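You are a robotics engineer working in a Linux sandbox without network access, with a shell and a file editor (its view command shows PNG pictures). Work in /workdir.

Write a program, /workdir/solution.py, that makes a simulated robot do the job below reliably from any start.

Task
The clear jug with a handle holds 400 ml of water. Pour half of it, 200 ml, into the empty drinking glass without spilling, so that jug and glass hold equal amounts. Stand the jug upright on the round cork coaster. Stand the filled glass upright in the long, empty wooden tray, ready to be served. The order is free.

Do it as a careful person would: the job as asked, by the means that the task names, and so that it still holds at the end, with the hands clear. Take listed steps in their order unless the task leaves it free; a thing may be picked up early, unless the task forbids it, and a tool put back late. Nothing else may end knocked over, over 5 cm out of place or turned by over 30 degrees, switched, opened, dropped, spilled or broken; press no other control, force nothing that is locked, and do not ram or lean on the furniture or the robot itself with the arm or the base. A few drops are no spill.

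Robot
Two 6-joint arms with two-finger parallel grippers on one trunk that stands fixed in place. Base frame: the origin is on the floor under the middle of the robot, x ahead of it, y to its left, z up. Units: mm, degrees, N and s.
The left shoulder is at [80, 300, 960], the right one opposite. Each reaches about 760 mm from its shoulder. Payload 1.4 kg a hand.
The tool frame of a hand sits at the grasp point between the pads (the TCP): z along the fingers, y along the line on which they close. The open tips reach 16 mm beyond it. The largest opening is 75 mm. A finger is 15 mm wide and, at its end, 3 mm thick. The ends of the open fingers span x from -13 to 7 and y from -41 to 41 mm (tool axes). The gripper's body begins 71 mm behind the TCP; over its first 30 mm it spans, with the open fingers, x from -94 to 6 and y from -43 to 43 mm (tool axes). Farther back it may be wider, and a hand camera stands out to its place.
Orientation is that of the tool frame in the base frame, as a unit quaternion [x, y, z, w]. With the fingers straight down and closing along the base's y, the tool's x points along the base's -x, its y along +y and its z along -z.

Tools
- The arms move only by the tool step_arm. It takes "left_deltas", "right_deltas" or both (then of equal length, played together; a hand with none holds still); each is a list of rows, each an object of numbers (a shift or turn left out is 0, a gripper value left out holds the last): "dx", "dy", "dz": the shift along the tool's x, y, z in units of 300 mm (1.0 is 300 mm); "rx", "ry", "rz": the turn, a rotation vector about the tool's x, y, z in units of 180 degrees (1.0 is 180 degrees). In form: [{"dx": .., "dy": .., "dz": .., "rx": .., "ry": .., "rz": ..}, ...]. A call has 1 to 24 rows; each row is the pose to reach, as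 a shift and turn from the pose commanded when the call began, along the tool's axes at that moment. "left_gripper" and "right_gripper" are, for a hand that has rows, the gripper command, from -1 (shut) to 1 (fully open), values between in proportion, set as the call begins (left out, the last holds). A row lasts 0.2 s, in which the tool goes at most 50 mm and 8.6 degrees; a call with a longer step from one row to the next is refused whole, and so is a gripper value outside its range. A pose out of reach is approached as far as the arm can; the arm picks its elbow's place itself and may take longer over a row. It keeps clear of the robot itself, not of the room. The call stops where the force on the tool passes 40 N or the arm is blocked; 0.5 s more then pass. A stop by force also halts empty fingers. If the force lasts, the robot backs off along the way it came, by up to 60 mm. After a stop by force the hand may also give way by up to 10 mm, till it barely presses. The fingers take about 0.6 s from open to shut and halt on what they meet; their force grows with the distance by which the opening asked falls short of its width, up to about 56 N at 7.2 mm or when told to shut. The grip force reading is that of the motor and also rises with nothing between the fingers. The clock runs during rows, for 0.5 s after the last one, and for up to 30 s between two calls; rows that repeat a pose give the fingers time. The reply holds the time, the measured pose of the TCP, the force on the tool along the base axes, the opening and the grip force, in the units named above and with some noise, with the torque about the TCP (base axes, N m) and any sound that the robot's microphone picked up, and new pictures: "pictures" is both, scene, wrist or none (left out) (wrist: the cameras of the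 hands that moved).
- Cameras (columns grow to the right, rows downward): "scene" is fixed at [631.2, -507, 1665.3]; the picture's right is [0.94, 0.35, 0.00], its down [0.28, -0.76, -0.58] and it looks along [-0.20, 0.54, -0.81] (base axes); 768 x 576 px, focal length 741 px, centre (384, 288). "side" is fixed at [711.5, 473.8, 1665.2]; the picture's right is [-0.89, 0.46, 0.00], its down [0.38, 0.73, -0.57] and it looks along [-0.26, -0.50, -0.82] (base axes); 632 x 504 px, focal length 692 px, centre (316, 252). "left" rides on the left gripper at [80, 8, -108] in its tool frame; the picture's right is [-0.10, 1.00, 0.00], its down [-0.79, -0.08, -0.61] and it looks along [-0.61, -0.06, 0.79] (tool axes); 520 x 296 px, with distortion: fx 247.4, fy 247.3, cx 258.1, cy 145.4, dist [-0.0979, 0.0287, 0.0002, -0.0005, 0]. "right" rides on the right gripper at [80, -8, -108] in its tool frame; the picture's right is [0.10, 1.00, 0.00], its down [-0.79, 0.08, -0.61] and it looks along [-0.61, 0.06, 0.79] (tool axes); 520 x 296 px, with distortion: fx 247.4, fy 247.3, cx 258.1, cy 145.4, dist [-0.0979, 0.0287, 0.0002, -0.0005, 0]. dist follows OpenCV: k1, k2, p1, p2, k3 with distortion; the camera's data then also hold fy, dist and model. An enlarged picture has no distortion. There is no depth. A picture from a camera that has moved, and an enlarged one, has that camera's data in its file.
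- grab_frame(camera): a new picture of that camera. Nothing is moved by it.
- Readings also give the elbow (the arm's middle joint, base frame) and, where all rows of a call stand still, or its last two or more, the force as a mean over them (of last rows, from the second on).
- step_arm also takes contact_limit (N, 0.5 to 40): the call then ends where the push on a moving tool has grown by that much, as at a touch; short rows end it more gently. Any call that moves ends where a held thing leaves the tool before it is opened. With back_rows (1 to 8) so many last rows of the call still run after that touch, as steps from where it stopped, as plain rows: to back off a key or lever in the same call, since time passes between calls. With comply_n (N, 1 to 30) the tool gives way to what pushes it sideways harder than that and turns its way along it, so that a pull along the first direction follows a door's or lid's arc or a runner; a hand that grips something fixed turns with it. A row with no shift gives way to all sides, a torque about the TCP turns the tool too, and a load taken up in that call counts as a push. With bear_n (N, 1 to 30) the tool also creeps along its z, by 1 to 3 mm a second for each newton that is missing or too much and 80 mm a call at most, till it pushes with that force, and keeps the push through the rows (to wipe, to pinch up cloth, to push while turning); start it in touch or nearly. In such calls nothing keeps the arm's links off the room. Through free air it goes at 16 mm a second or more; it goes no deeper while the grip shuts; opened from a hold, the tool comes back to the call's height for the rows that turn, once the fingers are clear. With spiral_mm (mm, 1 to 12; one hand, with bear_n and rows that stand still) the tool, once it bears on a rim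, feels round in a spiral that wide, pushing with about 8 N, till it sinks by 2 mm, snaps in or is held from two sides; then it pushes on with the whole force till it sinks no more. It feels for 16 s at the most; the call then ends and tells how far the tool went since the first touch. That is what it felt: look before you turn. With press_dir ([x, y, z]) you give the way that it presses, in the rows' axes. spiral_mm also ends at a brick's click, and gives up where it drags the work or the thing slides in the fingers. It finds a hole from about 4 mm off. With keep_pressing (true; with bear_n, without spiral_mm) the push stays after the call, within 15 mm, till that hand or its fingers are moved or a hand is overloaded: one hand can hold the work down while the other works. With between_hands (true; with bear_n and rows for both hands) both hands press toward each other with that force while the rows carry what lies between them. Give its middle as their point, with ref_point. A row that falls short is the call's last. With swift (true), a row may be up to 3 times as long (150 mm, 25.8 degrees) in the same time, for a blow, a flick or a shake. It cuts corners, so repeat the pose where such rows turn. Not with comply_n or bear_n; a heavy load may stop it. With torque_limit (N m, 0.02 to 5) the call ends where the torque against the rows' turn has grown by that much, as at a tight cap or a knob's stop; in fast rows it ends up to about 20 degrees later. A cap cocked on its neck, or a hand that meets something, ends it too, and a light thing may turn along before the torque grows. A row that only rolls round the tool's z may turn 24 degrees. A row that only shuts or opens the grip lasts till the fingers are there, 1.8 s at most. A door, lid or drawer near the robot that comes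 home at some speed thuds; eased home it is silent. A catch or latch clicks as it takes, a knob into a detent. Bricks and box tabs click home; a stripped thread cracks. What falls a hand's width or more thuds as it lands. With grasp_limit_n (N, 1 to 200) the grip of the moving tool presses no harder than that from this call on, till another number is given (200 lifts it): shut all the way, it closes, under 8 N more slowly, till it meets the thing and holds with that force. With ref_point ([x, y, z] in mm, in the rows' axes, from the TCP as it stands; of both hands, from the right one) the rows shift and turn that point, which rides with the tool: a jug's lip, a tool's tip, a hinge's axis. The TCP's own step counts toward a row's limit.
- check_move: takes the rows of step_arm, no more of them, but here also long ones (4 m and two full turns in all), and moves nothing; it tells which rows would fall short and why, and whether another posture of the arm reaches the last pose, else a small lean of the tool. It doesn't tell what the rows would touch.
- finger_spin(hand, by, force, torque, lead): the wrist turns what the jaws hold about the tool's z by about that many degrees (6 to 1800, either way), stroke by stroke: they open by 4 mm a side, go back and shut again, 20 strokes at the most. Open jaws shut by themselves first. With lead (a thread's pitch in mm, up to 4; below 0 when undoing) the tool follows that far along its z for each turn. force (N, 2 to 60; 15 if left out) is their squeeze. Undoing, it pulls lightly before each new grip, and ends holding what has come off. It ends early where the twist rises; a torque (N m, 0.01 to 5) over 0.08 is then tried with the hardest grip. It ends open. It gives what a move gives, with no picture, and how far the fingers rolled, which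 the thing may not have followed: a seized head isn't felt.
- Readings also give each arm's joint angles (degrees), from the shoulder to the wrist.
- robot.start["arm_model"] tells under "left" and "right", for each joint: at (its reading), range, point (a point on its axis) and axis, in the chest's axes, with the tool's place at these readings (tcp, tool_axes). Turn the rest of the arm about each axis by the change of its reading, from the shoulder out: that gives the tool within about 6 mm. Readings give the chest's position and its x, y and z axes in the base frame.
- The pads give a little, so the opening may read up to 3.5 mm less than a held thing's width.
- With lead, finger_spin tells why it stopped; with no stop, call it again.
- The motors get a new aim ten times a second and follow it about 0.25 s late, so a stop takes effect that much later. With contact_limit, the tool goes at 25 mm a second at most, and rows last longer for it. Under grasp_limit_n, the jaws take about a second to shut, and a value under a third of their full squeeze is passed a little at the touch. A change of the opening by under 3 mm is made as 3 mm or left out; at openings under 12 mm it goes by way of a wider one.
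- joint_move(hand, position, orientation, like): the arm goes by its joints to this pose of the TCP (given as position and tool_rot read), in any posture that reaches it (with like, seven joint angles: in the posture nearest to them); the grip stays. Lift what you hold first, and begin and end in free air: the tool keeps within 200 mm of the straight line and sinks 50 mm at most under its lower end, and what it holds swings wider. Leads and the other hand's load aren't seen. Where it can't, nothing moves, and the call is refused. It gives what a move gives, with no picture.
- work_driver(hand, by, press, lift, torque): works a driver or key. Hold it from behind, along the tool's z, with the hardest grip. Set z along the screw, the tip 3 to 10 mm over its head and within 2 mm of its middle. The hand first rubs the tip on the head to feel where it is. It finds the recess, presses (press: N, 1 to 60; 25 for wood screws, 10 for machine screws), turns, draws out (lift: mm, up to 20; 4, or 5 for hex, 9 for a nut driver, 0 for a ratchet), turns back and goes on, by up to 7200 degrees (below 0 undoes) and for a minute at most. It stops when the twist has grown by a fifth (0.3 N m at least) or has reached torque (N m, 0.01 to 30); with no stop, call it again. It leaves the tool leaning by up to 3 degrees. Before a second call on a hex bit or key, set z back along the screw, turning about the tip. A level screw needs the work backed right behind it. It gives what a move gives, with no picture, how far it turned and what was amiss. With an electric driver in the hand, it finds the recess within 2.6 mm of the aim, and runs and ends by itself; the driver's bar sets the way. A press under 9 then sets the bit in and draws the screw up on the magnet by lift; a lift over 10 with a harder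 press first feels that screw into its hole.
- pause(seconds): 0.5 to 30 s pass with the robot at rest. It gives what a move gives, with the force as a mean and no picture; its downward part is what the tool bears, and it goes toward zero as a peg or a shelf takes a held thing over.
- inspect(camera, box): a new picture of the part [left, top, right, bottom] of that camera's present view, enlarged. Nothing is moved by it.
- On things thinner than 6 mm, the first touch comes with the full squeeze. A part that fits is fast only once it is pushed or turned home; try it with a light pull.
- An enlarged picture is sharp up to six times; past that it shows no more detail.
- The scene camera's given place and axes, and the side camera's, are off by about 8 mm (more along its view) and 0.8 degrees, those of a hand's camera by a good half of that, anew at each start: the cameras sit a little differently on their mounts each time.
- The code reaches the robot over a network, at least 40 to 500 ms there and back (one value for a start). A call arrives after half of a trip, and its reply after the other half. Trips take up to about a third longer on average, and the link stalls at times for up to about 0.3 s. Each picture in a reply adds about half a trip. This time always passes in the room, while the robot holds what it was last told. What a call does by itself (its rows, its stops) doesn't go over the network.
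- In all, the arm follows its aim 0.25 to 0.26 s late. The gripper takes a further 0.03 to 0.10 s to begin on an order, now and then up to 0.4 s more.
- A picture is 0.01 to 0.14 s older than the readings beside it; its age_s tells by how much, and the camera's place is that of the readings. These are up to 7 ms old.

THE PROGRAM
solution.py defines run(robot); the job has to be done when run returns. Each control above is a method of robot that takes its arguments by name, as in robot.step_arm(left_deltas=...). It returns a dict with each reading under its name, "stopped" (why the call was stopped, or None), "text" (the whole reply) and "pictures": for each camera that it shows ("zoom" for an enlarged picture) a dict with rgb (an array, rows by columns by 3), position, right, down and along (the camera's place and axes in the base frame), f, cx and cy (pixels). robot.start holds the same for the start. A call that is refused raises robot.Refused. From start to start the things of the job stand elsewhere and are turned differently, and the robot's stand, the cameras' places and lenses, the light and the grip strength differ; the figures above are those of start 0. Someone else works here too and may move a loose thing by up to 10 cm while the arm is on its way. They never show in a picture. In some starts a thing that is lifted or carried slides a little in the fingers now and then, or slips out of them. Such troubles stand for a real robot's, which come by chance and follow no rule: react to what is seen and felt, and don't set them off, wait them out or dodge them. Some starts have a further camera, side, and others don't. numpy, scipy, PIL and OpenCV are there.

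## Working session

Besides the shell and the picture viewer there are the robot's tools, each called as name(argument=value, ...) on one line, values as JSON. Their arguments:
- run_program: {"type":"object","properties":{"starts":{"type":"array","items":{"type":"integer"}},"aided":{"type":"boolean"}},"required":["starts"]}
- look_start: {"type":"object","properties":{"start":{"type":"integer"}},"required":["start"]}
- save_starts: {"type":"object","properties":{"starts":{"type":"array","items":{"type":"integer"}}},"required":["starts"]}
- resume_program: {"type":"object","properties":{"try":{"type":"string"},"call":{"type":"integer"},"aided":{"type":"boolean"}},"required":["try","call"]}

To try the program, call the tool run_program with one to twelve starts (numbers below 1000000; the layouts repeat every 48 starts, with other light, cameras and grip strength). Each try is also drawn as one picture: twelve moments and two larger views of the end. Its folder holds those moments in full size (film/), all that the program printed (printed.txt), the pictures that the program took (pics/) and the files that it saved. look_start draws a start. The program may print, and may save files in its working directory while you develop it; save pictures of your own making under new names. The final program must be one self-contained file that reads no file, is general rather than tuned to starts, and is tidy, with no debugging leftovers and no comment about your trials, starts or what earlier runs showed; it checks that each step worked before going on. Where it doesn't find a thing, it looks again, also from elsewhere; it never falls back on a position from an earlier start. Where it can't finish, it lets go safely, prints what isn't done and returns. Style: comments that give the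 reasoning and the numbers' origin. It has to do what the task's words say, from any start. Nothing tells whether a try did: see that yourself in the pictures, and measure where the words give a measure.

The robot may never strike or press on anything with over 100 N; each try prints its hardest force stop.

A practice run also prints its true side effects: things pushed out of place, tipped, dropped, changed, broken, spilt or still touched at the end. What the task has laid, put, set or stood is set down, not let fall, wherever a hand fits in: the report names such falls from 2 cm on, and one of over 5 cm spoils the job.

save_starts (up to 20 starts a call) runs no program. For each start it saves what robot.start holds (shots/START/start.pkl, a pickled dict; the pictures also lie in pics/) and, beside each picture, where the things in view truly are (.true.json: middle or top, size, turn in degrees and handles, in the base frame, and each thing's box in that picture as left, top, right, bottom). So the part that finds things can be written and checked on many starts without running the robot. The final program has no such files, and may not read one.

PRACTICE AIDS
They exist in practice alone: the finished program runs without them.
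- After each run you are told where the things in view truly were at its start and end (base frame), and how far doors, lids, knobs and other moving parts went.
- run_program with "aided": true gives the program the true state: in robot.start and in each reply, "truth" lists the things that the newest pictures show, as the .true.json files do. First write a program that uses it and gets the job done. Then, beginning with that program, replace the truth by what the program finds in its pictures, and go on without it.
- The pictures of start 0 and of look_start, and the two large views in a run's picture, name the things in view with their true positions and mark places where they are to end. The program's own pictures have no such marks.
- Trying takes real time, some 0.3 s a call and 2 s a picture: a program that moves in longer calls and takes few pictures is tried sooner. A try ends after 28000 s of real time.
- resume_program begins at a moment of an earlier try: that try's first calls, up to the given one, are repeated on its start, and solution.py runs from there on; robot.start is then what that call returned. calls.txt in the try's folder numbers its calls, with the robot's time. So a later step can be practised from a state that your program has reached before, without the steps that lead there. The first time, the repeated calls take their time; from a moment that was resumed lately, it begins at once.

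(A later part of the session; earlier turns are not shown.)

run_program(starts=[183431,720248,19,765822,111182,602945,639240,636434,4803,4825], aided=true)

```text
start 183431: the program ran to its end; ended at 1063 s after 815 calls; force stops 0; side effects: spilled 10 ml or g; something was spilt; picture: runs/059_start183431/film.png
truly, at the start (base frame, mm): water jug middle [537.0, -176.0, 834.0], turned -157.0 degrees; tumbler middle [393.0, -22.0, 796.0], turned -65.0 degrees; coaster top [364.0, -234.0, 756.0], turned -92.0 degrees; string tray top [655.0, 40.0, 754.0], turned -28.0 degrees; practice notebook middle [420.0, 300.0, 758.0], turned -84.0 degrees; coaster middle [364.0, -234.0, 753.0], turned -92.0 degrees; pencil middle [390.0, 415.0, 756.0], turned 7.0 degrees; computer mouse middle [680.0, 245.0, 771.0], turned -80.0 degrees; mahogany ukulele middle [427.0, 720.0, 789.0], turned -26.0 degrees; desk pad middle [544.0, 604.0, 751.0], turned -90.0 degrees; desk lamp arm middle [627.0, 305.0, 1181.0], turned to 0.1 degrees (shut -25.0, open 30.0); string tray middle [655.0, 40.0, 770.0], turned -28.0 degrees; keyboard middle [705.0, 515.0, 765.0], turned -86.0 degrees
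truly, at the end (base frame, mm): water jug middle [375.0, -251.0, 840.0], turned -48.0 degrees; tumbler middle [466.0, -26.0, 796.0], turned -55.0 degrees; coaster top [364.0, -235.0, 756.0], turned -91.0 degrees; string tray top [655.0, 40.0, 754.0], turned -28.0 degrees; mahogany ukulele middle [427.0, 720.0, 789.0], turned -26.0 degrees; pencil middle [390.0, 415.0, 756.0], turned 7.0 degrees; practice notebook middle [420.0, 300.0, 758.0], turned -84.0 degrees; desk pad middle [544.0, 604.0, 751.0], turned -90.0 degrees; coaster middle [364.0, -235.0, 753.0], turned -91.0 degrees
truly, parts that move: desk lamp arm turns from -25 (shut) to 30 (open) degrees: 0.1 at the start, 0.1 to 0.1 on the way, 0.1 at the end; desk lamp button slides from 0 (shut) to 3 (open) mm: -0 at the start, -0 to -0 on the way, -0 at the end
Trouble: the right arm stopped: stopped (right hand): the held thing left the tool; the commanded pose is now the measured one.
Trouble: the right arm stopped: stopped in row 12 (right hand): the held thing left the tool; the commanded pose is now the measured one.
Trouble: the left arm stopped: stopped (left hand): the held thing left the tool; the commanded pose is now the measured one.
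Trouble: the left arm stopped: stopped in row 12 (left hand): the held thing left the tool; the commanded pose is now the measured one.
Trouble: the glass is not to be seen standing anywhere.
Trouble: the glass is not to be seen standing anywhere.
Trouble: the glass is not where it was.
Trouble: the glass is not to be seen standing anywhere.
Trouble: the glass is not to be seen standing anywhere.
Not done: jug and glass are not seen to stand where they should.

start 720248: the program ran to its end; ended at 594 s after 383 calls; force stops 0; side effects: none; picture: runs/059_start720248/film.png
truly, at the start (base frame, mm): water jug middle [596.0, -255.0, 834.0], turned 170.0 degrees; tumbler middle [369.0, 53.0, 796.0], turned 78.0 degrees; coaster top [418.0, -205.0, 756.0], turned 156.0 degrees; string tray top [650.0, 7.0, 754.0], turned 178.0 degrees; practice notebook middle [470.0, 300.0, 758.0], turned -84.0 degrees; coaster middle [418.0, -205.0, 753.0], turned 156.0 degrees; pencil middle [440.0, 415.0, 756.0], turned 7.0 degrees; mahogany ukulele middle [477.0, 720.0, 789.0], turned -26.0 degrees; computer mouse middle [730.0, 245.0, 771.0], turned -80.0 degrees; desk pad middle [594.0, 604.0, 751.0], turned -90.0 degrees; desk lamp arm middle [677.0, 305.0, 1181.0], turned to 0.1 degrees (shut -25.0, open 30.0); string tray middle [650.0, 7.0, 770.0], turned 178.0 degrees; mahogany ukulele e string middle [486.0, 724.0, 818.0], slid to 0.0 (shut 0.0, open 3.0); keyboard middle [755.0, 515.0, 765.0], turned -86.0 degrees; mahogany ukulele c string middle [476.0, 729.0, 818.0], slid to 0.0 (shut 0.0, open 3.0); mahogany ukulele g string middle [466.0, 734.0, 818.0], slid to 0.0 (shut 0.0, open 3.0)
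truly, at the end (base frame, mm): water jug middle [424.0, -239.0, 840.0], turned -118.0 degrees; tumbler middle [620.0, 13.0, 800.0], turned 74.0 degrees; coaster top [424.0, -218.0, 756.0], turned 158.0 degrees; string tray top [650.0, 7.0, 754.0], turned 178.0 degrees; mahogany ukulele middle [477.0, 720.0, 789.0], turned -26.0 degrees; pencil middle [440.0, 415.0, 756.0], turned 7.0 degrees; mahogany ukulele g string middle [466.0, 734.0, 818.0], slid to 0.0 (shut 0.0, open 3.0); mahogany ukulele c string middle [476.0, 729.0, 818.0], slid to 0.0 (shut 0.0, open 3.0); mahogany ukulele e string middle [486.0, 724.0, 818.0], slid to 0.0 (shut 0.0, open 3.0); felt pick middle [351.0, 821.0, 754.0], turned -90.0 degrees; practice notebook middle [470.0, 300.0, 758.0], turned -84.0 degrees; desk pad middle [594.0, 604.0, 751.0], turned -90.0 degrees
truly, parts that move: desk lamp arm turns from -25 (shut) to 30 (open) degrees: 0.1 at the start, 0.1 to 0.1 on the way, 0.1 at the end; mahogany ukulele e string slides from 0 (shut) to 3 (open) mm: 0 at the start, 0 to 0 on the way, 0 at the end; mahogany ukulele c string slides from 0 (shut) to 3 (open) mm: 0 at the start, 0 to 0 on the way, 0 at the end; mahogany ukulele g string slides from 0 (shut) to 3 (open) mm: 0 at the start, 0 to 0 on the way, 0 at the end; desk lamp button slides from 0 (shut) to 3 (open) mm: -0 at the start, -0 to -0 on the way, -0 at the end
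Trouble: the jug has turned in the fingers.
Trouble: the right arm stopped: it can't get there.
Trouble: the coaster has been moved.
Done: the glass holds 200 ml.

start 19: the program ran to its end; ended at 340 s after 260 calls; force stops 0; side effects: none; picture: runs/059_start19/film.png
truly, at the start (base frame, mm): water jug middle [520.0, -145.0, 834.0], turned -39.0 degrees; tumbler middle [357.0, 136.0, 796.0], turned -133.0 degrees; coaster top [351.0, -177.0, 756.0], turned 110.0 degrees; string tray top [719.0, 33.0, 754.0], turned 177.0 degrees; practice notebook middle [470.0, 300.0, 758.0], turned -84.0 degrees; pencil middle [440.0, 415.0, 756.0], turned 7.0 degrees; coaster middle [351.0, -177.0, 753.0], turned 110.0 degrees; mahogany ukulele middle [477.0, 720.0, 789.0], turned -26.0 degrees; computer mouse middle [730.0, 245.0, 771.0], turned -80.0 degrees; desk pad middle [594.0, 604.0, 751.0], turned -90.0 degrees; desk lamp arm middle [677.0, 305.0, 1181.0], turned to 0.1 degrees (shut -25.0, open 30.0); string tray middle [719.0, 33.0, 770.0], turned 177.0 degrees; keyboard middle [755.0, 515.0, 765.0], turned -86.0 degrees
truly, at the end (base frame, mm): water jug middle [370.0, -178.0, 840.0], turned -13.0 degrees; tumbler middle [651.0, 59.0, 800.0], turned -110.0 degrees; coaster top [351.0, -177.0, 756.0], turned 110.0 degrees; string tray top [719.0, 33.0, 754.0], turned 177.0 degrees; mahogany ukulele middle [477.0, 720.0, 789.0], turned -26.0 degrees; pencil middle [440.0, 415.0, 756.0], turned 7.0 degrees; mahogany ukulele g string middle [466.0, 734.0, 818.0], slid to 0.0 (shut 0.0, open 3.0); mahogany ukulele c string middle [476.0, 729.0, 818.0], slid to 0.0 (shut 0.0, open 3.0); mahogany ukulele e string middle [486.0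, 724.0, 818.0], slid to 0.0 (shut 0.0, open 3.0); mahogany ukulele a string middle [496.0, 719.0, 818.0], slid to 0.0 (shut 0.0, open 3.0); practice notebook middle [470.0, 300.0, 758.0], turned -84.0 degrees; felt pick middle [351.0, 821.0, 754.0], turned -90.0 degrees
truly, parts that move: desk lamp arm turns from -25 (shut) to 30 (open) degrees: 0.1 at the start, 0.1 to 0.1 on the way, 0.1 at the end; mahogany ukulele g string slides from 0 (shut) to 3 (open) mm: 0 at the start, 0 to 0 on the way, 0 at the end; mahogany ukulele c string slides from 0 (shut) to 3 (open) mm: 0 at the start, 0 to 0 on the way, 0 at the end; mahogany ukulele e string slides from 0 (shut) to 3 (open) mm: 0 at the start, 0 to 0 on the way, 0 at the end; mahogany ukulele a string slides from 0 (shut) to 3 (open) mm: 0 at the start, 0 to 0 on the way, 0 at the end; desk lamp button slides from 0 (shut) to 3 (open) mm: -0 at the start, -0 to -0 on the way, -0 at the end
Done: the glass holds 196 ml.

start 765822: the program ran to its end; ended at 316 s after 228 calls; force stops 0; side effects: none; picture: runs/059_start765822/film.png
truly, at the start (base frame, mm): water jug middle [441.0, -259.0, 834.0], turned -134.0 degrees; tumbler middle [474.0, 66.0, 796.0], turned -132.0 degrees; coaster top [343.0, -136.0, 756.0], turned -109.0 degrees; string tray top [638.0, -102.0, 754.0], turned -13.0 degrees; coaster middle [343.0, -136.0, 753.0], turned -109.0 degrees; practice notebook middle [757.0, 163.0, 758.0], turned -129.0 degrees; string tray middle [638.0, -102.0, 770.0], turned -13.0 degrees; pencil middle [817.0, 265.0, 756.0], turned -38.0 degrees
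truly, at the end (base frame, mm): water jug middle [363.0, -145.0, 840.0], turned -34.0 degrees; tumbler middle [595.0, -93.0, 800.0], turned -133.0 degrees; coaster top [343.0, -136.0, 756.0], turned -109.0 degrees; string tray top [638.0, -102.0, 754.0], turned -13.0 degrees
truly, parts that move: top desk drawer unit drawer slides from 0 (shut) to 455 (open) mm: 0 at the start, 0 to 0 on the way, 0 at the end; desk lamp button slides from 0 (shut) to 3 (open) mm: -0 at the start, -0 to -0 on the way, -0 at the end; desk lamp arm turns from -25 (shut) to 30 (open) degrees: 0.1 at the start, 0.1 to 0.1 on the way, 0.1 at the end
Done: the glass holds 193 ml.

start 111182: the program ran to its end; ended at 526 s after 321 calls; force stops 0; side effects: none; picture: runs/059_start111182/film.png
truly, at the start (base frame, mm): water jug middle [542.0, -100.0, 834.0], turned -73.0 degrees; tumbler middle [542.0, 123.0, 796.0], turned -36.0 degrees; coaster top [400.0, -155.0, 756.0], turned -71.0 degrees; string tray top [700.0, -17.0, 754.0], turned -88.0 degrees; practice notebook middle [470.0, 350.0, 758.0], turned -84.0 degrees; coaster middle [400.0, -155.0, 753.0], turned -71.0 degrees; pencil middle [440.0, 465.0, 756.0], turned 7.0 degrees; computer mouse middle [730.0, 295.0, 771.0], turned -80.0 degrees; mahogany ukulele middle [477.0, 770.0, 789.0], turned -26.0 degrees; desk lamp arm middle [677.0, 355.0, 1181.0], turned to 0.1 degrees (shut -25.0, open 30.0); desk pad middle [594.0, 654.0, 751.0], turned -90.0 degrees; string tray middle [700.0, -17.0, 770.0], turned -88.0 degrees
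truly, at the end (base frame, mm): water jug middle [424.0, -166.0, 840.0], turned -37.0 degrees; tumbler middle [694.0, 49.0, 800.0], turned -57.0 degrees; coaster top [401.0, -154.0, 756.0], turned -70.0 degrees; string tray top [700.0, -17.0, 754.0], turned -88.0 degrees; mahogany ukulele middle [477.0, 770.0, 789.0], turned -26.0 degrees; pencil middle [440.0, 465.0, 756.0], turned 7.0 degrees; mahogany ukulele g string middle [466.0, 784.0, 818.0], slid to 0.0 (shut 0.0, open 3.0); practice notebook middle [470.0, 350.0, 758.0], turned -84.0 degrees; mahogany ukulele c string middle [476.0, 779.0, 818.0], slid to 0.0 (shut 0.0, open 3.0); mahogany ukulele e string middle [486.0, 774.0, 818.0], slid to 0.0 (shut 0.0, open 3.0); mahogany ukulele a string middle [496.0, 769.0, 818.0], slid to 0.0 (shut 0.0, open 3.0)
truly, parts that move: desk lamp arm turns from -25 (shut) to 30 (open) degrees: 0.1 at the start, 0.1 to 0.1 on the way, 0.1 at the end; mahogany ukulele g string slides from 0 (shut) to 3 (open) mm: 0 at the start, 0 to 0 on the way, 0 at the end; mahogany ukulele c string slides from 0 (shut) to 3 (open) mm: 0 at the start, 0 to 0 on the way, 0 at the end; mahogany ukulele e string slides from 0 (shut) to 3 (open) mm: 0 at the start, 0 to 0 on the way, 0 at the end; mahogany ukulele a string slides from 0 (shut) to 3 (open) mm: 0 at the start, 0 to 0 on the way, 0 at the end; desk lamp button slides from 0 (shut) to 3 (open) mm: -0 at the start, -0 to -0 on the way, -0 at the end
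Done: the glass holds 208 ml.

start 602945: the program ran to its end; ended at 371 s after 346 calls; force stops 0; side effects: none; picture: runs/059_start602945/film.png
truly, at the start (base frame, mm): water jug middle [607.0, -222.0, 834.0], turned 95.0 degrees; tumbler middle [472.0, 74.0, 796.0], turned 171.0 degrees; coaster top [392.0, -106.0, 756.0], turned -113.0 degrees; string tray top [691.0, 91.0, 754.0], turned 1.0 degrees; practice notebook middle [470.0, 300.0, 758.0], turned -84.0 degrees; pencil middle [440.0, 415.0, 756.0], turned 7.0 degrees; coaster middle [392.0, -106.0, 753.0], turned -113.0 degrees; mahogany ukulele middle [477.0, 720.0, 789.0], turned -26.0 degrees; computer mouse middle [730.0, 245.0, 771.0], turned -80.0 degrees; string tray middle [691.0, 91.0, 770.0], turned 1.0 degrees; desk pad middle [594.0, 604.0, 751.0], turned -90.0 degrees; desk lamp arm middle [677.0, 305.0, 1181.0], turned to 0.1 degrees (shut -25.0, open 30.0); keyboard middle [755.0, 515.0, 765.0], turned -86.0 degrees
truly, at the end (base frame, mm): water jug middle [408.0, -116.0, 840.0], turned -41.0 degrees; tumbler middle [642.0, 96.0, 800.0], turned 174.0 degrees; coaster top [392.0, -106.0, 756.0], turned -112.0 degrees; string tray top [691.0, 91.0, 754.0], turned 1.0 degrees; mahogany ukulele middle [477.0, 720.0, 789.0], turned -26.0 degrees; pencil middle [440.0, 415.0, 756.0], turned 7.0 degrees; practice notebook middle [470.0, 300.0, 758.0], turned -84.0 degrees; desk pad middle [594.0, 604.0, 751.0], turned -90.0 degrees
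truly, parts that move: desk lamp arm turns from -25 (shut) to 30 (open) degrees: 0.1 at the start, 0.1 to 0.1 on the way, 0.1 at the end; desk lamp button slides from 0 (shut) to 3 (open) mm: -0 at the start, -0 to -0 on the way, -0 at the end
Done: the glass holds 193 ml.

start 639240: the program ran to its end; ended at 443 s after 371 calls; force stops 0; side effects: none; picture: runs/059_start639240/film.png
truly, at the start (base frame, mm): water jug middle [489.0, -284.0, 834.0], turned -176.0 degrees; tumbler middle [450.0, 36.0, 796.0], turned -104.0 degrees; coaster top [329.0, -241.0, 756.0], turned -56.0 degrees; string tray top [652.0, 7.0, 754.0], turned -19.0 degrees; practice notebook middle [420.0, 250.0, 758.0], turned -84.0 degrees; pencil middle [390.0, 365.0, 756.0], turned 7.0 degrees; coaster middle [329.0, -241.0, 753.0], turned -56.0 degrees; mahogany ukulele middle [427.0, 670.0, 789.0], turned -26.0 degrees; desk pad middle [544.0, 554.0, 751.0], turned -90.0 degrees; computer mouse middle [680.0, 195.0, 771.0], turned -80.0 degrees; keyboard middle [705.0, 465.0, 765.0], turned -86.0 degrees; desk lamp arm middle [627.0, 255.0, 1181.0], turned to 0.1 degrees (shut -25.0, open 30.0); string tray middle [652.0, 7.0, 770.0], turned -19.0 degrees
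truly, at the end (base frame, mm): water jug middle [337.0, -250.0, 840.0], turned -38.0 degrees; tumbler middle [612.0, 19.0, 800.0], turned -105.0 degrees; coaster top [318.0, -242.0, 756.0], turned -61.0 degrees; string tray top [652.0, 7.0, 754.0], turned -20.0 degrees; mahogany ukulele middle [427.0, 670.0, 789.0], turned -26.0 degrees; pencil middle [390.0, 365.0, 756.0], turned 7.0 degrees; coaster middle [318.0, -242.0, 753.0], turned -61.0 degrees; desk pad middle [544.0, 554.0, 751.0], turned -90.0 degrees; practice notebook middle [420.0, 250.0, 758.0], turned -84.0 degrees; green-dot string sleeve middle [484.0, 744.0, 752.0], its own corners [[472.0, 811.0, 752.0], [415.0, 730.0, 752.0], [497.0, 677.0, 752.0], [553.0, 756.0, 752.0]], 100% lying open
truly, parts that move: desk lamp arm turns from -25 (shut) to 30 (open) degrees: 0.1 at the start, 0.1 to 0.1 on the way, 0.1 at the end; desk lamp button slides from 0 (shut) to 3 (open) mm: -0 at the start, -0 to -0 on the way, -0 at the end
Trouble: the right arm stopped: stopped in row 13 (right hand): the held thing left the tool; the commanded pose is now the measured one.
Done: the glass holds 197 ml.

start 636434: the program ran to its end; ended at 391 s after 298 calls; force stops 0; side effects: none; picture: runs/059_start636434/film.png
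truly, at the start (base frame, mm): water jug middle [540.0, -184.0, 834.0], turned 28.0 degrees; tumbler middle [433.0, 23.0, 796.0], turned 120.0 degrees; coaster top [360.0, -156.0, 756.0], turned 60.0 degrees; string tray top [700.0, 49.0, 754.0], turned 109.0 degrees; practice notebook middle [470.0, 300.0, 758.0], turned -84.0 degrees; pencil middle [440.0, 415.0, 756.0], turned 7.0 degrees; coaster middle [360.0, -156.0, 753.0], turned 60.0 degrees; mahogany ukulele middle [477.0, 720.0, 789.0], turned -26.0 degrees; computer mouse middle [730.0, 245.0, 771.0], turned -80.0 degrees; desk pad middle [594.0, 604.0, 751.0], turned -90.0 degrees; desk lamp arm middle [677.0, 305.0, 1181.0], turned to 0.1 degrees (shut -25.0, open 30.0); string tray middle [700.0, 49.0, 770.0], turned 109.0 degrees; mahogany ukulele a string middle [496.0, 719.0, 818.0], slid to 0.0 (shut 0.0, open 3.0); mahogany ukulele e string middle [486.0, 724.0, 818.0], slid to 0.0 (shut 0.0, open 3.0); keyboard middle [755.0, 515.0, 765.0], turned -86.0 degrees; mahogany ukulele c string middle [476.0, 729.0, 818.0], slid to 0.0 (shut 0.0, open 3.0)
truly, at the end (base frame, mm): water jug middle [384.0, -159.0, 840.0], turned -8.0 degrees; tumbler middle [698.0, 66.0, 800.0], turned 117.0 degrees; coaster top [361.0, -155.0, 756.0], turned 60.0 degrees; string tray top [700.0, 49.0, 754.0], turned 109.0 degrees; mahogany ukulele middle [477.0, 720.0, 789.0], turned -26.0 degrees; pencil middle [440.0, 415.0, 756.0], turned 7.0 degrees; mahogany ukulele g string middle [466.0, 734.0, 818.0], slid to 0.0 (shut 0.0, open 3.0); mahogany ukulele c string middle [476.0, 729.0, 818.0], slid to 0.0 (shut 0.0, open 3.0); mahogany ukulele e string middle [486.0, 724.0, 818.0], slid to 0.0 (shut 0.0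, open 3.0); mahogany ukulele a string middle [496.0, 719.0, 818.0], slid to 0.0 (shut 0.0, open 3.0); practice notebook middle [470.0, 300.0, 758.0], turned -84.0 degrees; desk pad middle [594.0, 604.0, 751.0], turned -90.0 degrees
truly, parts that move: desk lamp arm turns from -25 (shut) to 30 (open) degrees: 0.1 at the start, 0.1 to 0.1 on the way, 0.1 at the end; mahogany ukulele a string slides from 0 (shut) to 3 (open) mm: 0 at the start, 0 to 0 on the way, 0 at the end; mahogany ukulele e string slides from 0 (shut) to 3 (open) mm: 0 at the start, 0 to 0 on the way, 0 at the end; mahogany ukulele c string slides from 0 (shut) to 3 (open) mm: 0 at the start, 0 to 0 on the way, 0 at the end; mahogany ukulele g string slides from 0 (shut) to 3 (open) mm: 0 at the start, 0 to 0 on the way, 0 at the end; desk lamp button slides from 0 (shut) to 3 (open) mm: -0 at the start, -0 to -0 on the way, -0 at the end
Done: the glass holds 200 ml.

start 4803: the program ran to its end; ended at 547 s after 335 calls; force stops 0; side effects: none; picture: runs/059_start4803/film.png
truly, at the start (base frame, mm): water jug middle [531.0, -263.0, 834.0], turned 153.0 degrees; tumbler middle [577.0, -17.0, 796.0], turned -154.0 degrees; coaster top [353.0, -153.0, 756.0], turned 131.0 degrees; string tray top [756.0, -71.0, 754.0], turned -92.0 degrees; pencil middle [440.0, 365.0, 756.0], turned 7.0 degrees; practice notebook middle [470.0, 250.0, 758.0], turned -84.0 degrees; coaster middle [353.0, -153.0, 753.0], turned 131.0 degrees; mahogany ukulele middle [477.0, 670.0, 789.0], turned -26.0 degrees; desk pad middle [594.0, 554.0, 751.0], turned -90.0 degrees; computer mouse middle [730.0, 195.0, 771.0], turned -80.0 degrees; mahogany ukulele a string middle [496.0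, 669.0, 818.0], slid to 0.0 (shut 0.0, open 3.0); desk lamp arm middle [677.0, 255.0, 1181.0], turned to 0.1 degrees (shut -25.0, open 30.0); keyboard middle [755.0, 465.0, 765.0], turned -86.0 degrees; string tray middle [756.0, -71.0, 770.0], turned -92.0 degrees
truly, at the end (base frame, mm): water jug middle [373.0, -162.0, 840.0], turned -30.0 degrees; tumbler middle [738.0, -117.0, 800.0], turned -155.0 degrees; coaster top [354.0, -153.0, 756.0], turned 131.0 degrees; string tray top [756.0, -71.0, 754.0], turned -92.0 degrees; mahogany ukulele middle [477.0, 670.0, 789.0], turned -26.0 degrees; mahogany ukulele a string middle [496.0, 669.0, 818.0], slid to 0.0 (shut 0.0, open 3.0); pencil middle [440.0, 365.0, 756.0], turned 7.0 degrees; desk pad middle [594.0, 554.0, 751.0], turned -90.0 degrees; practice notebook middle [470.0, 250.0, 758.0], turned -84.0 degrees
truly, parts that move: mahogany ukulele a string slides from 0 (shut) to 3 (open) mm: 0 at the start, 0 to 0 on the way, 0 at the end; desk lamp arm turns from -25 (shut) to 30 (open) degrees: 0.1 at the start, 0.1 to 0.1 on the way, 0.1 at the end; desk lamp button slides from 0 (shut) to 3 (open) mm: -0 at the start, -0 to -0 on the way, -0 at the end
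Done: the glass holds 194 ml.

start 4825: the program ran to its end; ended at 387 s after 330 calls; force stops 0; side effects: none; picture: runs/059_start4825/film.png
truly, at the start (base frame, mm): water jug middle [592.0, -204.0, 834.0], turned 97.0 degrees; tumbler middle [532.0, 30.0, 796.0], turned 53.0 degrees; coaster top [403.0, -203.0, 756.0], turned -31.0 degrees; string tray top [756.0, -88.0, 754.0], turned 104.0 degrees; coaster middle [403.0, -203.0, 753.0], turned -31.0 degrees; practice notebook middle [520.0, 300.0, 758.0], turned -84.0 degrees; pencil middle [490.0, 415.0, 756.0], turned 7.0 degrees; mahogany ukulele middle [527.0, 720.0, 789.0], turned -26.0 degrees; computer mouse middle [780.0, 245.0, 771.0], turned -80.0 degrees; desk pad middle [644.0, 604.0, 751.0], turned -90.0 degrees; string tray middle [756.0, -88.0, 770.0], turned 104.0 degrees; desk lamp arm middle [727.0, 305.0, 1181.0], turned to 0.1 degrees (shut -25.0, open 30.0)
truly, at the end (base frame, mm): water jug middle [418.0, -216.0, 840.0], turned -43.0 degrees; tumbler middle [744.0, -86.0, 800.0], turned 54.0 degrees; coaster top [403.0, -204.0, 756.0], turned -29.0 degrees; string tray top [756.0, -88.0, 754.0], turned 104.0 degrees; mahogany ukulele middle [527.0, 720.0, 789.0], turned -26.0 degrees; pencil middle [490.0, 415.0, 756.0], turned 7.0 degrees; mahogany ukulele g string middle [516.0, 734.0, 818.0], slid to 0.0 (shut 0.0, open 3.0); mahogany ukulele c string middle [526.0, 729.0, 818.0], slid to 0.0 (shut 0.0, open 3.0); mahogany ukulele e string middle [536.0, 724.0, 818.0], slid to 0.0 (shut 0.0, open 3.0); mahogany ukulele a string middle [546.0, 719.0, 818.0], slid to 0.0 (shut 0.0, open 3.0); felt pick middle [401.0, 821.0, 754.0], turned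 -90.0 degrees; practice notebook middle [520.0, 300.0, 758.0], turned -84.0 degrees
truly, parts that move: desk lamp arm turns from -25 (shut) to 30 (open) degrees: 0.1 at the start, 0.1 to 0.1 on the way, 0.1 at the end; mahogany ukulele g string slides from 0 (shut) to 3 (open) mm: 0 at the start, 0 to 0 on the way, 0 at the end; mahogany ukulele c string slides from 0 (shut) to 3 (open) mm: 0 at the start, 0 to 0 on the way, 0 at the end; mahogany ukulele e string slides from 0 (shut) to 3 (open) mm: 0 at the start, 0 to 0 on the way, 0 at the end; mahogany ukulele a string slides from 0 (shut) to 3 (open) mm: 0 at the start, 0 to 0 on the way, 0 at the end; top desk drawer unit drawer slides from 0 (shut) to 455 (open) mm: 0 at the start, 0 to 0 on the way, 0 at the end; desk lamp button slides from 0 (shut) to 3 (open) mm: -0 at the start, -0 to -0 on the way, -0 at the end
Done: the glass holds 204 ml.
```

```bash
cd /workdir; f=runs/059_start183431/log.txt; grep -E "TAKE|took|review|landing|STOP|WITHDRAW|LOWER|water glass.*\[\]|TROUBLE|SURV|SEEK" $f | cut -c1-130 | tail -48; n=$(grep -n "STOP" $f | tail -1 | cut -d: -f1); tail -n +$n $f | grep "glass" | head -44 | cut -c1-150
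```

```text
 76 147.7 TAKE jug right pitch 60
 86 171.8 took 5.1
 90 173.2   review True foot [ 550. -152.  777.] tilt 0 slid [-0. -1.  0.]
 90 173.2   landing room 18 [ 359. -233.  756.] lift 26 lean 0
 97 186.3   review True foot [ 452. -185.  774.] tilt 3 slid [ 2.  1. -2.]
105 202.5   review True foot [ 349. -229.  781.] tilt 3 slid [ 6. -1. -3.]
111 208.7   review True foot [ 360. -226.  778.] tilt 2 slid [ 4. -1. -1.]
111 208.7 LOWER
116 220.0 WITHDRAW above aim 2 [ 363. -234.  757.]
127 232.8 SURVEYED off goal 0 193 fills [404. 404. 402.] poured 0
131 243.9 TAKE jug right handle
142 264.7 took 15.5
147 266.0   review True foot [ 359. -242.  781.] tilt 2 slid [2. 0. 2.]
159 278.4   review True foot [ 410. -195.  800.] tilt 29 slid [ 4.  3. -3.]
261 382.6   review True foot [ 412. -192.  811.] tilt 27 slid [6. 5. 2.]
261 382.6   landing room 14 [ 360. -240.  756.] lift 42 lean 0
267 390.5   review True foot [ 422. -262.  805.] tilt 8 slid [8. 2. 2.]
273 397.2   review True foot [ 365. -232.  795.] tilt 2 slid [6. 3. 6.]
279 403.2   review True foot [ 360. -242.  791.] tilt 0 slid [6. 3. 6.]
279 403.2 LOWER
284 415.1 WITHDRAW above aim 3 [ 361. -239.  759.]
296 428.1 SURVEYED off goal 8 194 fills [404. 404. 402. 431.] poured 196
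300 445.2 TAKE glass left pitch 42
314 470.3 took 5.8
319 471.6   review True foot [374. -36. 758.] tilt 1 slid [ 1. -0.  0.]
319 471.6   landing room 20 [612.  53. 754.] lift 60 lean 0
322 477.8 !! STOP eft hand): the held thing left the tool
324 479.9 TROUBLE the left arm stopped: stopped (left hand): the held thing le
324 479.9 WITHDRAW above aim 0 [450. -29. 783.]
334 491.6 SURVEYED off goal 8 155 fills [404. 404. 402. 431.] poured 196
338 505.9 TAKE glass left pitch 42
352 531.6 took 5.8
357 532.9   review True foot [415. -40. 756.] tilt 4 slid [ 3. -2.  0.]
357 532.9   landing room 19 [610.  52. 754.] lift 60 lean 0
358 539.3 !! STOP  row 12 (left hand): the held thing left the tool
360 541.4 TROUBLE the left arm stopped: stopped in row 12 (left hand): the hel
360 541.4 WITHDRAW above aim -0 [497. -32. 809.]
373 553.6 SEEK
462 661.0 TROUBLE the glass is not to be seen standing anywhere
469 661.0 SEEK
558 769.1 TROUBLE the glass is not to be seen standing anywhere
565 769.1 SEEK
605 824.6 SURVEYED off goal 8 148 fills [404. 404. 402. 431.] poured 196
607 833.2 TROUBLE the glass is not where it was
616 839.3 SEEK
712 950.8 TROUBLE the glass is not to be seen standing anywhere
720 950.8 SEEK
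815 1063.0 TROUBLE the glass is not to be seen standing anywhere
368 553.6     fit 367 scene glass 0.17 s0.7 from guess [-15  15   0] err [15  8  0] tilt 1/0
368 553.6     fit 367 scene glass 0.36 s0.7 from guess [ 4  0 -2] err [ -8 -10  -2] tilt 1/0
368 553.6     fit 367 scene glass 0.28 s0.7 from guess [ 1  1 -2] err [14  7 -2] tilt 1/0
368 553.6     fit 367 scene glass 0.19 s0.8 from guess [-1 -2  1] err [333 -11   1] tilt 0/0
368 553.6     fit 367 scene glass 0.20 s0.7 from guess [-1  0  0] err [-42 -33   0] tilt 0/0
368 553.6     fit 367 scene glass 0.17 s0.8 from guess [ 2  0 -2] err [266  21  -2] tilt 0/0
369 553.6     fit 369 scene glass 0.27 s3.2 from guess [5 4 7] err [-3 -6  5] tilt 1/0
370 553.6     fit 370 scene glass 0.24 s3.2 from guess [-12  -8  15] err [ 2 -1 13] tilt 1/0
370 553.6     fit 368 side glass 0.05 s0.6 from guess [ 3  5 -1] err [34 -2 -1] tilt 1/0
370 553.6     fit 368 side glass 0.33 s0.6 from guess [ 0  0 -2] err [-126 -208   -2] tilt 1/0
370 553.6     fit 368 side glass 0.37 s0.6 from guess [ 3  3 -1] err [-129  249   -1] tilt 1/0
370 553.6     fit 368 side glass 0.37 s0.6 from guess [-1 -1  4] err [-17 -20   4] tilt 0/0
370 553.6     fit 368 side glass 0.23 s0.5 from guess [ 0 -1  0] err [394 -15   0] tilt 0/0
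370 553.6     fit 368 side glass 0.24 s0.6 from guess [ 3 -2  0] err [87 54  0] tilt 0/0
371 553.6     fit 371 side glass 0.31 s3.1 from guess [ 2 -2 -5] err [-16 -22  -2] tilt 1/0
372 553.6     fit 372 side glass 0.16 s3.2 from guess [2 0 0] err [-128  248    0] tilt 2/0
373 553.6     fit 373 side glass 0.22 s3.0 from guess [-2 -1  3] err [-129 -209    1] tilt 1/0
373 553.6   track coaster None [ 349 -249] 2 tray still [652  29] 2 jug still [ 344 -254] 2 glass None [497 -32] 0 off [ 5 -5  2] [-11 -26 -16]
375 564.9     fit 375 scene glass 0.17 s0.7 from guess [-15  14   0] err [16  8  0] tilt 1/0
375 564.9     fit 375 scene glass 0.36 s0.7 from guess [ 4 -1 -2] err [ -8 -10  -2] tilt 1/0
375 564.9     fit 375 scene glass 0.29 s0.7 from guess [ 0  0 -3] err [13  6 -3] tilt 1/0
375 564.9     fit 375 scene glass 0.19 s0.8 from guess [-1 -2  0] err [333 -11   0] tilt 0/0
375 564.9     fit 375 scene glass 0.20 s0.7 from guess [-2  0 -1] err [-43 -34  -1] tilt 0/0
375 564.9     fit 375 scene glass 0.19 s0.7 from guess [1 0 0] err [-205  176    0] tilt 0/0
376 564.9     fit 376 scene glass 0.26 s3.2 from guess [5 4 7] err [-3 -6  5] tilt 1/0
377 564.9     fit 377 scene glass 0.25 s3.2 from guess [-12  -8  15] err [ 1 -1 12] tilt 1/0
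378 564.9     fit 378 side glass 0.08 s0.6 from guess [ 3  4 -1] err [34 -2 -1] tilt 1/0
378 564.9     fit 378 side glass 0.36 s0.6 from guess [3 3 0] err [-129  248    0] tilt 1/0
378 564.9     fit 378 side glass 0.38 s0.6 from guess [-1 -1  5] err [-17 -20   5] tilt 0/0
378 564.9     fit 378 side glass 0.25 s0.6 from guess [ 3 -1  1] err [87 55  1] tilt 0/0
378 564.9     fit 378 side glass 0.22 s0.5 from guess [ 1 -1 -1] err [395 -15  -1] tilt 0/0
378 564.9     fit 378 side glass 0.23 s0.6 from guess [ 1 -1  2] err [-240  -45    2] tilt 1/0
379 564.9     fit 379 side glass 0.32 s3.1 from guess [ 2 -2 -5] err [-16 -21   0] tilt 1/0
380 564.9     fit 380 side glass 0.16 s3.2 from guess [ 2  0 -1] err [-128  248   -1] tilt 2/0
381 564.9     fit 381 side glass 0.15 s3.1 from guess [-3  3 -2] err [84 58 -1] tilt 0/0
381 564.9   track glass None [497 -32] 0 off [ 5 -5  2] [-11 -26 -16]
383 564.9     fit 383 right glass 0.27 s1.7 from guess [  5  -2 -11] err [-136 -186  -11] tilt 0/0
383 564.9   locate glass 0.27 [  5  -1 -12] err [-136 -185  -12] tilt 0/0
384 564.9     fit 384 right glass 0.26 s1.6 from guess [-3  2  5] err [2 5 5] tilt 3/0
384 564.9   locate glass 0.26 [  1 -12   3] err [ 5 -6  3] tilt 0/0
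385 564.9     fit 385 right glass 0.12 s1.6 from guess [43 -9 13] err [366 -18  13] tilt 2/0
385 564.9   locate glass 0.12 [35 -8 -7] err [359 -17  -7] tilt 0/0
386 564.9     fit 386 right glass 0.17 s1.7 from guess [-8 -3  1] err [392 -16   1] tilt 1/0
386 564.9   locate glass 0.17 [-6  2  6] err [393 -12   6] tilt 0/0
```

View /workdir/runs/059_start183431/film.png

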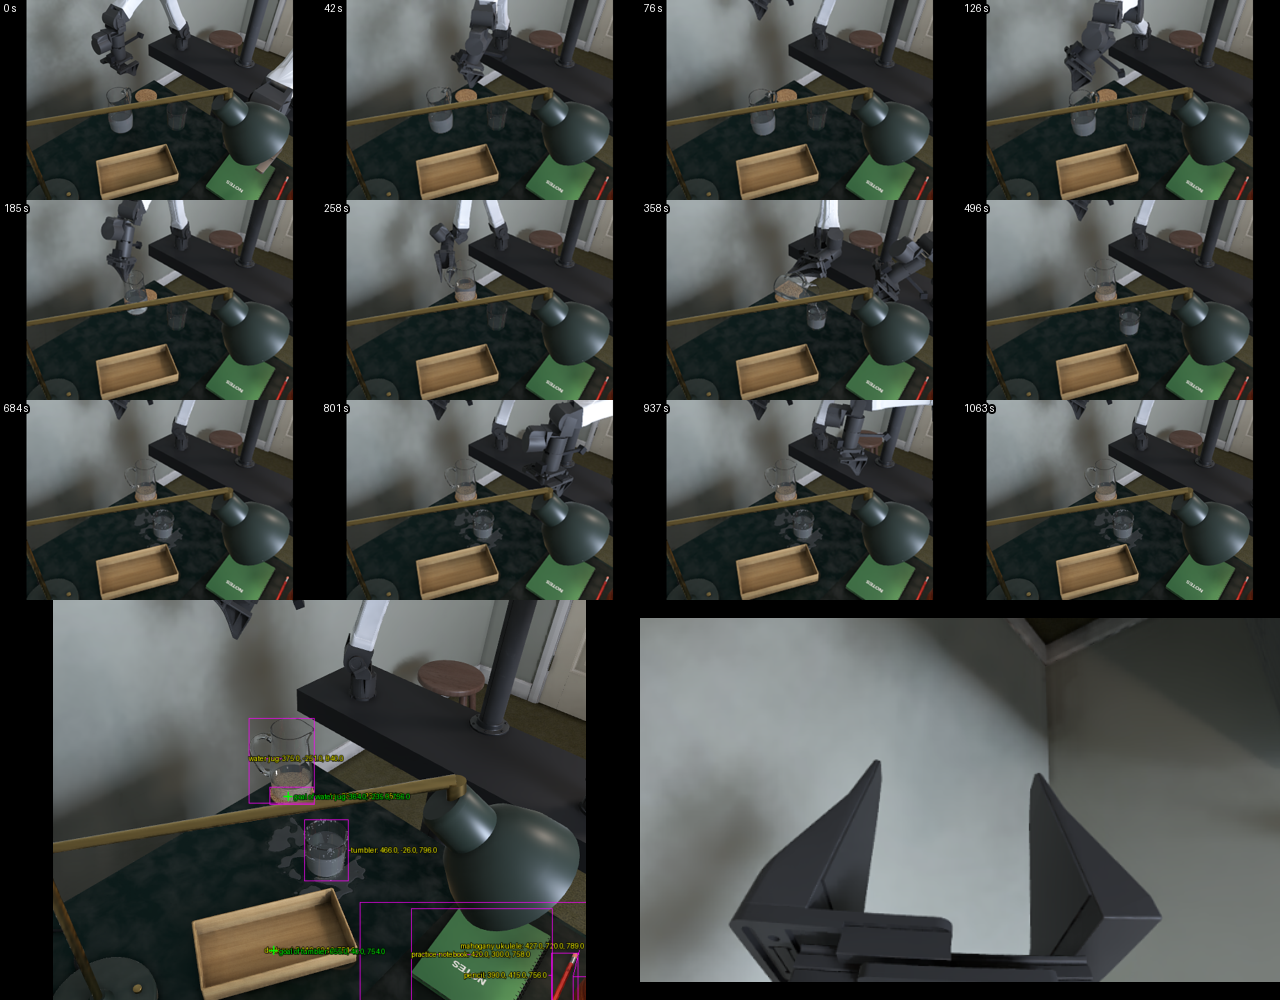

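```bash
cd /workdir; f=runs/059_start720248/log.txt; grep -E "TAKE|took|review|landing|STOP|WITHDRAW|LOWER|TROUBLE|SURV|SEEK|!!|off aim|mouth|FILL|WIDE" $f | cut -c1-150 | head -64; echo; grep -E "TAKE|took|review|landing|STOP|WITHDRAW|LOWER|TROUBLE|SURV" runs/059_start639240/log.txt | cut -c1-120 | head -20
```

```text
 12  12.2 SURVEYED off goal 206 202 fills [] poured 0
 16  33.5 TAKE jug right pitch 45
 29  62.7 took 8.0
 35  65.4   review True foot [ 609. -263.  769.] tilt 0 slid [ 0. -1. -1.]
 35  65.4   landing room 31 [ 418. -205.  756.] lift 26 lean 0
 55  87.6   review True foot [ 529. -247.  777.] tilt 4 slid [-4.  0.  2.]
 62 105.6   review True foot [ 418. -198.  772.] tilt 2 slid [-7.  0.  5.]
 62 105.6 LOWER
 68 119.1 WITHDRAW above aim 2 [ 423. -204.  756.]
 78 132.5 SURVEYED off goal 9 201 fills [400.] poured 0
 81 143.6 TAKE jug right handle
 94 169.7 took 15.0
 98 171.1   review True foot [ 418. -203.  775.] tilt 4 slid [ 3.  0. -3.]
109 184.3 WIDE scene
109 184.3 WIDE side
109 184.3 WIDE right
111 184.3   review True foot [ 392. -133.  796.] tilt 44 slid [36. 12. 34.]
111 184.3 TROUBLE the jug has turned in the fingers
116 196.8   review True foot [ 393. -132.  796.] tilt 43 slid [36. 12. 34.]
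116 196.8   landing room 9 [ 422. -205.  777.] lift 63 lean 28
127 210.5   review True foot [ 423. -210.  806.] tilt 32 slid [38. 17. 34.]
133 217.5   review True foot [ 419. -210.  811.] tilt 30 slid [40. 19. 33.]
133 217.5 LOWER
140 233.5 WITHDRAW above aim 2 [ 425. -205.  769.]
143 240.1 !! right hand out of reach, approached as far as the arm can: row 11 (row 11: joint 5 at its end (1 is at the shoulder); short by 7.0 mm and
145 242.4 TROUBLE the right arm stopped: it can't get there
145 242.4 WITHDRAW above aim 1 [ 394. -283.  765.]
146 243.9     off aim right [-0.  0. -0.] aim [-25.  56. 100.  34.  87. -73.] order [-25.  56. 100.  34.  87. -73.]
148 249.5     off aim right [  4.  -8. -34.] aim [ -35.   35.   71.  125.   81. -157.] order [ -35.   34.   71.  101.   80. -117.]
155 259.4 SURVEYED off goal 27 200 fills [400. 411.] poured 0
158 270.2 TAKE jug right handle
167 283.4 TROUBLE the coaster has been moved
167 283.4 WITHDRAW above aim -1 [ 376. -266.  766.]
172 294.3 SURVEYED off goal 15 201 fills [400. 411. 408.] poured 0
175 301.6 TAKE jug right handle
188 325.9 took 14.6
192 327.3   review True foot [ 411. -240.  771.] tilt 5 slid [ 4.  1. -3.]
201 337.7   review True foot [ 390. -147.  810.] tilt 16 slid [ 6. -1. -2.]
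210 346.9   review True foot [ 388. -108.  811.] tilt 25 slid [ 6. -1. -4.]
214 355.6 FILL 93
218 361.9   mouth lip [ 32.   5. 170.] miss 6 tilt 38.2/38.0 slant [0. 0. 5.] slid [10. -2. -5.]
222 366.3   mouth lip [ 17.   5. 144.] miss 7 tilt 50.5/48.0 slant [-5.  0.  5.] slid [15.  0. -5.]
226 370.0   mouth lip [  9.   2. 135.] miss 8 tilt 53.9/56.0 slant [-8.  0.  5.] slid [16. -1. -6.]
229 372.8   mouth lip [ 13.   5. 128.] miss 6 tilt 56.9/56.0 slant [-8.  0.  5.] slid [16.  0. -2.]
232 372.8   mouth lip [ 14.   5. 128.] miss 6 tilt 57.1/56.0 slant [-8.  0.  5.] slid [16.  0. -3.]
235 377.4   mouth lip [ 16.  -3. 124.] miss 6 tilt 57.7/58.0 slant [-8.  0.  5.] slid [16. -1. -6.]
238 380.2   mouth lip [ 14.  -1. 115.] miss 4 tilt 60.4/60.0 slant [-8.  0.  5.] slid [16.  0. -3.]
241 382.8   mouth lip [ 15.  -0. 112.] miss 5 tilt 61.3/61.1 slant [-8.  0.  5.] slid [16.  0. -3.]
244 385.4   mouth lip [ 14.  -1. 108.] miss 5 tilt 62.9/62.2 slant [-8.  0.  5.] slid [17.  0. -3.]
247 388.0   mouth lip [ 12.  -3. 106.] miss 6 tilt 64.7/63.3 slant [-8.  0.  5.] slid [17.  0. -4.]
250 390.6   mouth lip [ 12.  -4. 107.] miss 7 tilt 65.7/64.4 slant [-8.  0.  5.] slid [17.  1. -5.]
253 393.2   mouth lip [ 12.  -3. 107.] miss 6 tilt 66.7/65.5 slant [-8.  0.  5.] slid [17.  1. -4.]
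256 395.9   mouth lip [ 13.  -3. 107.] miss 6 tilt 67.5/66.6 slant [-8.  0.  5.] slid [17.  0. -3.]
259 398.5   mouth lip [ 13.  -3. 108.] miss 5 tilt 68.3/67.7 slant [-8.  0.  5.] slid [17. -0. -3.]
262 401.1   mouth lip [ 12.  -1. 109.] miss 3 tilt 68.7/68.8 slant [-8.  0.  5.] slid [17. -0. -3.]
265 403.7   mouth lip [ 14.  -1. 110.] miss 4 tilt 70.5/69.9 slant [-8.  0.  5.] slid [17.  1. -4.]
268 406.3   mouth lip [ 14.  -1. 111.] miss 3 tilt 71.4/71.0 slant [-8.  0.  5.] slid [17.  0. -4.]
271 409.0   mouth lip [ 15.  -1. 109.] miss 5 tilt 72.7/72.1 slant [-8.  0.  5.] slid [17.  0. -4.]
274 411.8   mouth lip [ 15.  -1. 109.] miss 5 tilt 73.5/73.2 slant [-8.  0.  5.] slid [17. -0. -4.]
277 414.4   mouth lip [ 17.  -0. 107.] miss 8 tilt 74.3/73.7 slant [-8.  0.  5.] slid [18. -0. -3.]
280 417.0   mouth lip [ 18.  -1. 106.] miss 9 tilt 74.5/74.3 slant [-8.  0.  5.] slid [18. -0. -3.]
283 419.6   mouth lip [ 15.  -0. 108.] miss 6 tilt 75.1/74.7 slant [-8.  0.  5.] slid [17.  0. -3.]
286 422.3   mouth lip [ 15.   0. 109.] miss 5 tilt 74.8/74.8 slant [-8.  0.  5.] slid [17. -0. -3.]
289 425.0   mouth lip [ 13.  -2. 109.] miss 4 tilt 75.6/75.2 slant [-8.  0.  5.] slid [17.  0. -4.]

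 14  10.7 SURVEYED off goal 182 115 fills [] poured 0
 19  30.8 TAKE jug right pitch 52
 34  59.5 took 5.4
 40  60.7   review True foot [ 508. -274.  775.] tilt 2 slid [ 0. -2.  8.]
 40  60.7   landing room 21 [ 331. -236.  756.] lift 26 lean 0
 54  76.0   review True foot [ 416. -252.  776.] tilt 4 slid [ 3. -3.  9.]
 55  82.0 !! STOP  row 13 (right hand): the held thing left the tool
 57  83.8 TROUBLE the right arm stopped: stopped in row 13 (right hand): the h
 57  83.8 WITHDRAW above aim -0 [ 455. -246.  816.]
 71  94.4 SURVEYED off goal 87 115 fills [414.] poured 0
 76 113.8 TAKE jug right pitch 45
 91 143.5 took 8.1
 97 144.7   review False foot [ 408. -240.  774.] tilt 2 slid [ 1.  2. -2.]
 97 144.7   landing room 22 [ 314. -236.  756.] lift 26 lean 0
109 157.2   review True foot [ 309. -228.  775.] tilt 3 slid [-1. -1. -0.]
117 164.6   review True foot [ 312. -236.  774.] tilt 0 slid [-1. -1. -1.]
117 164.6 LOWER
124 180.0 WITHDRAW above aim 2 [ 317. -235.  750.]
138 189.6 SURVEYED off goal 13 115 fills [414. 401.] poured 0
143 203.3 TAKE jug right handle
```

```bash
cd /workdir; for f in runs/04[5-8]*/log.txt runs/05[259]*/log.txt; do grep SURVEYED $f | tail -1 | sed 's/.*fills//;s/poured.*//' ; done | tr -d '\n.'; echo; grep -h "water jug" runs/059_start183431/log.txt; grep -hc . /dev/null; grep -h "TROUBLE" runs/048*/log.txt runs/05[259]*/log.txt | cut -c11-70 | sed 's/row [0-9]*//' | sort | uniq -c
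```

```text
 [388 395 404]  [383 407]  [402 401 401]  [402 407 398 417]  [391 401]  [398 407]  [404 392]  [401 405]  [391 398]  [408]  [394 421]  [394 394]  [397]  [405 398]  [407 391]  [394]  [405 404]  [400 410]  [408 398]  [388 386 404]  [400 411]  [397]  [401 410]  [400 418]  [405 422]  [404 407]  [392 402 408 398]  [394]  [395]  [388 407 404]  [405 401 394]  [402]  [414]  [382 407]  [404 417]  [401 410 410]  [397]  [405 395]  [400 395]  [402 422]  [374 405]  [402 404]  [400 398]  [397]  [386 401]  [391]  [405 401 417]  [402 405]  [389 398]  [397]  [402 411]  [404 401]  [401 424]  [400 407]  [386 397]  [401 398 410]  [405 408]  [404 404 402 431]  [394]  [404 413]  [383 394]  [397 392]  [392 408]  [414 401 369]  [400 411 408 407]  [398] 
 16  33.3   water jug 70.2:0.81 (404 ml) 66.2:0.23 (380 ml) [0]
 47  90.7   water jug 70.2:0.80 (404 ml) 66.2:0.23 (380 ml) [0]
 75 147.7   water jug 70.0:0.47 (402 ml) 66.0:0.19 (379 ml) [0]
129 243.9   water jug 75.0:0.99 (431 ml) 68.5:0.37 (394 ml) [0]
0
      1  TROUBLE the glass is not to be seen standing anywhere
      1 TROUBLE the coaster has been moved
      7 TROUBLE the glass is not to be seen standing anywhere
      9 TROUBLE the glass is not where it was
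      2 TROUBLE the jug has turned in the fingers
      2 TROUBLE the left arm stopped: stopped (left hand): the held 
      3 TROUBLE the left arm stopped: stopped in  (left hand):
      1 TROUBLE the left arm stopped: stopped in  (left hand): 
      1 TROUBLE the right arm stopped: it can't get there
      6 TROUBLE the right arm stopped: stopped (right hand): the hel
      3 TROUBLE the right arm stopped: stopped in  (right hand
```

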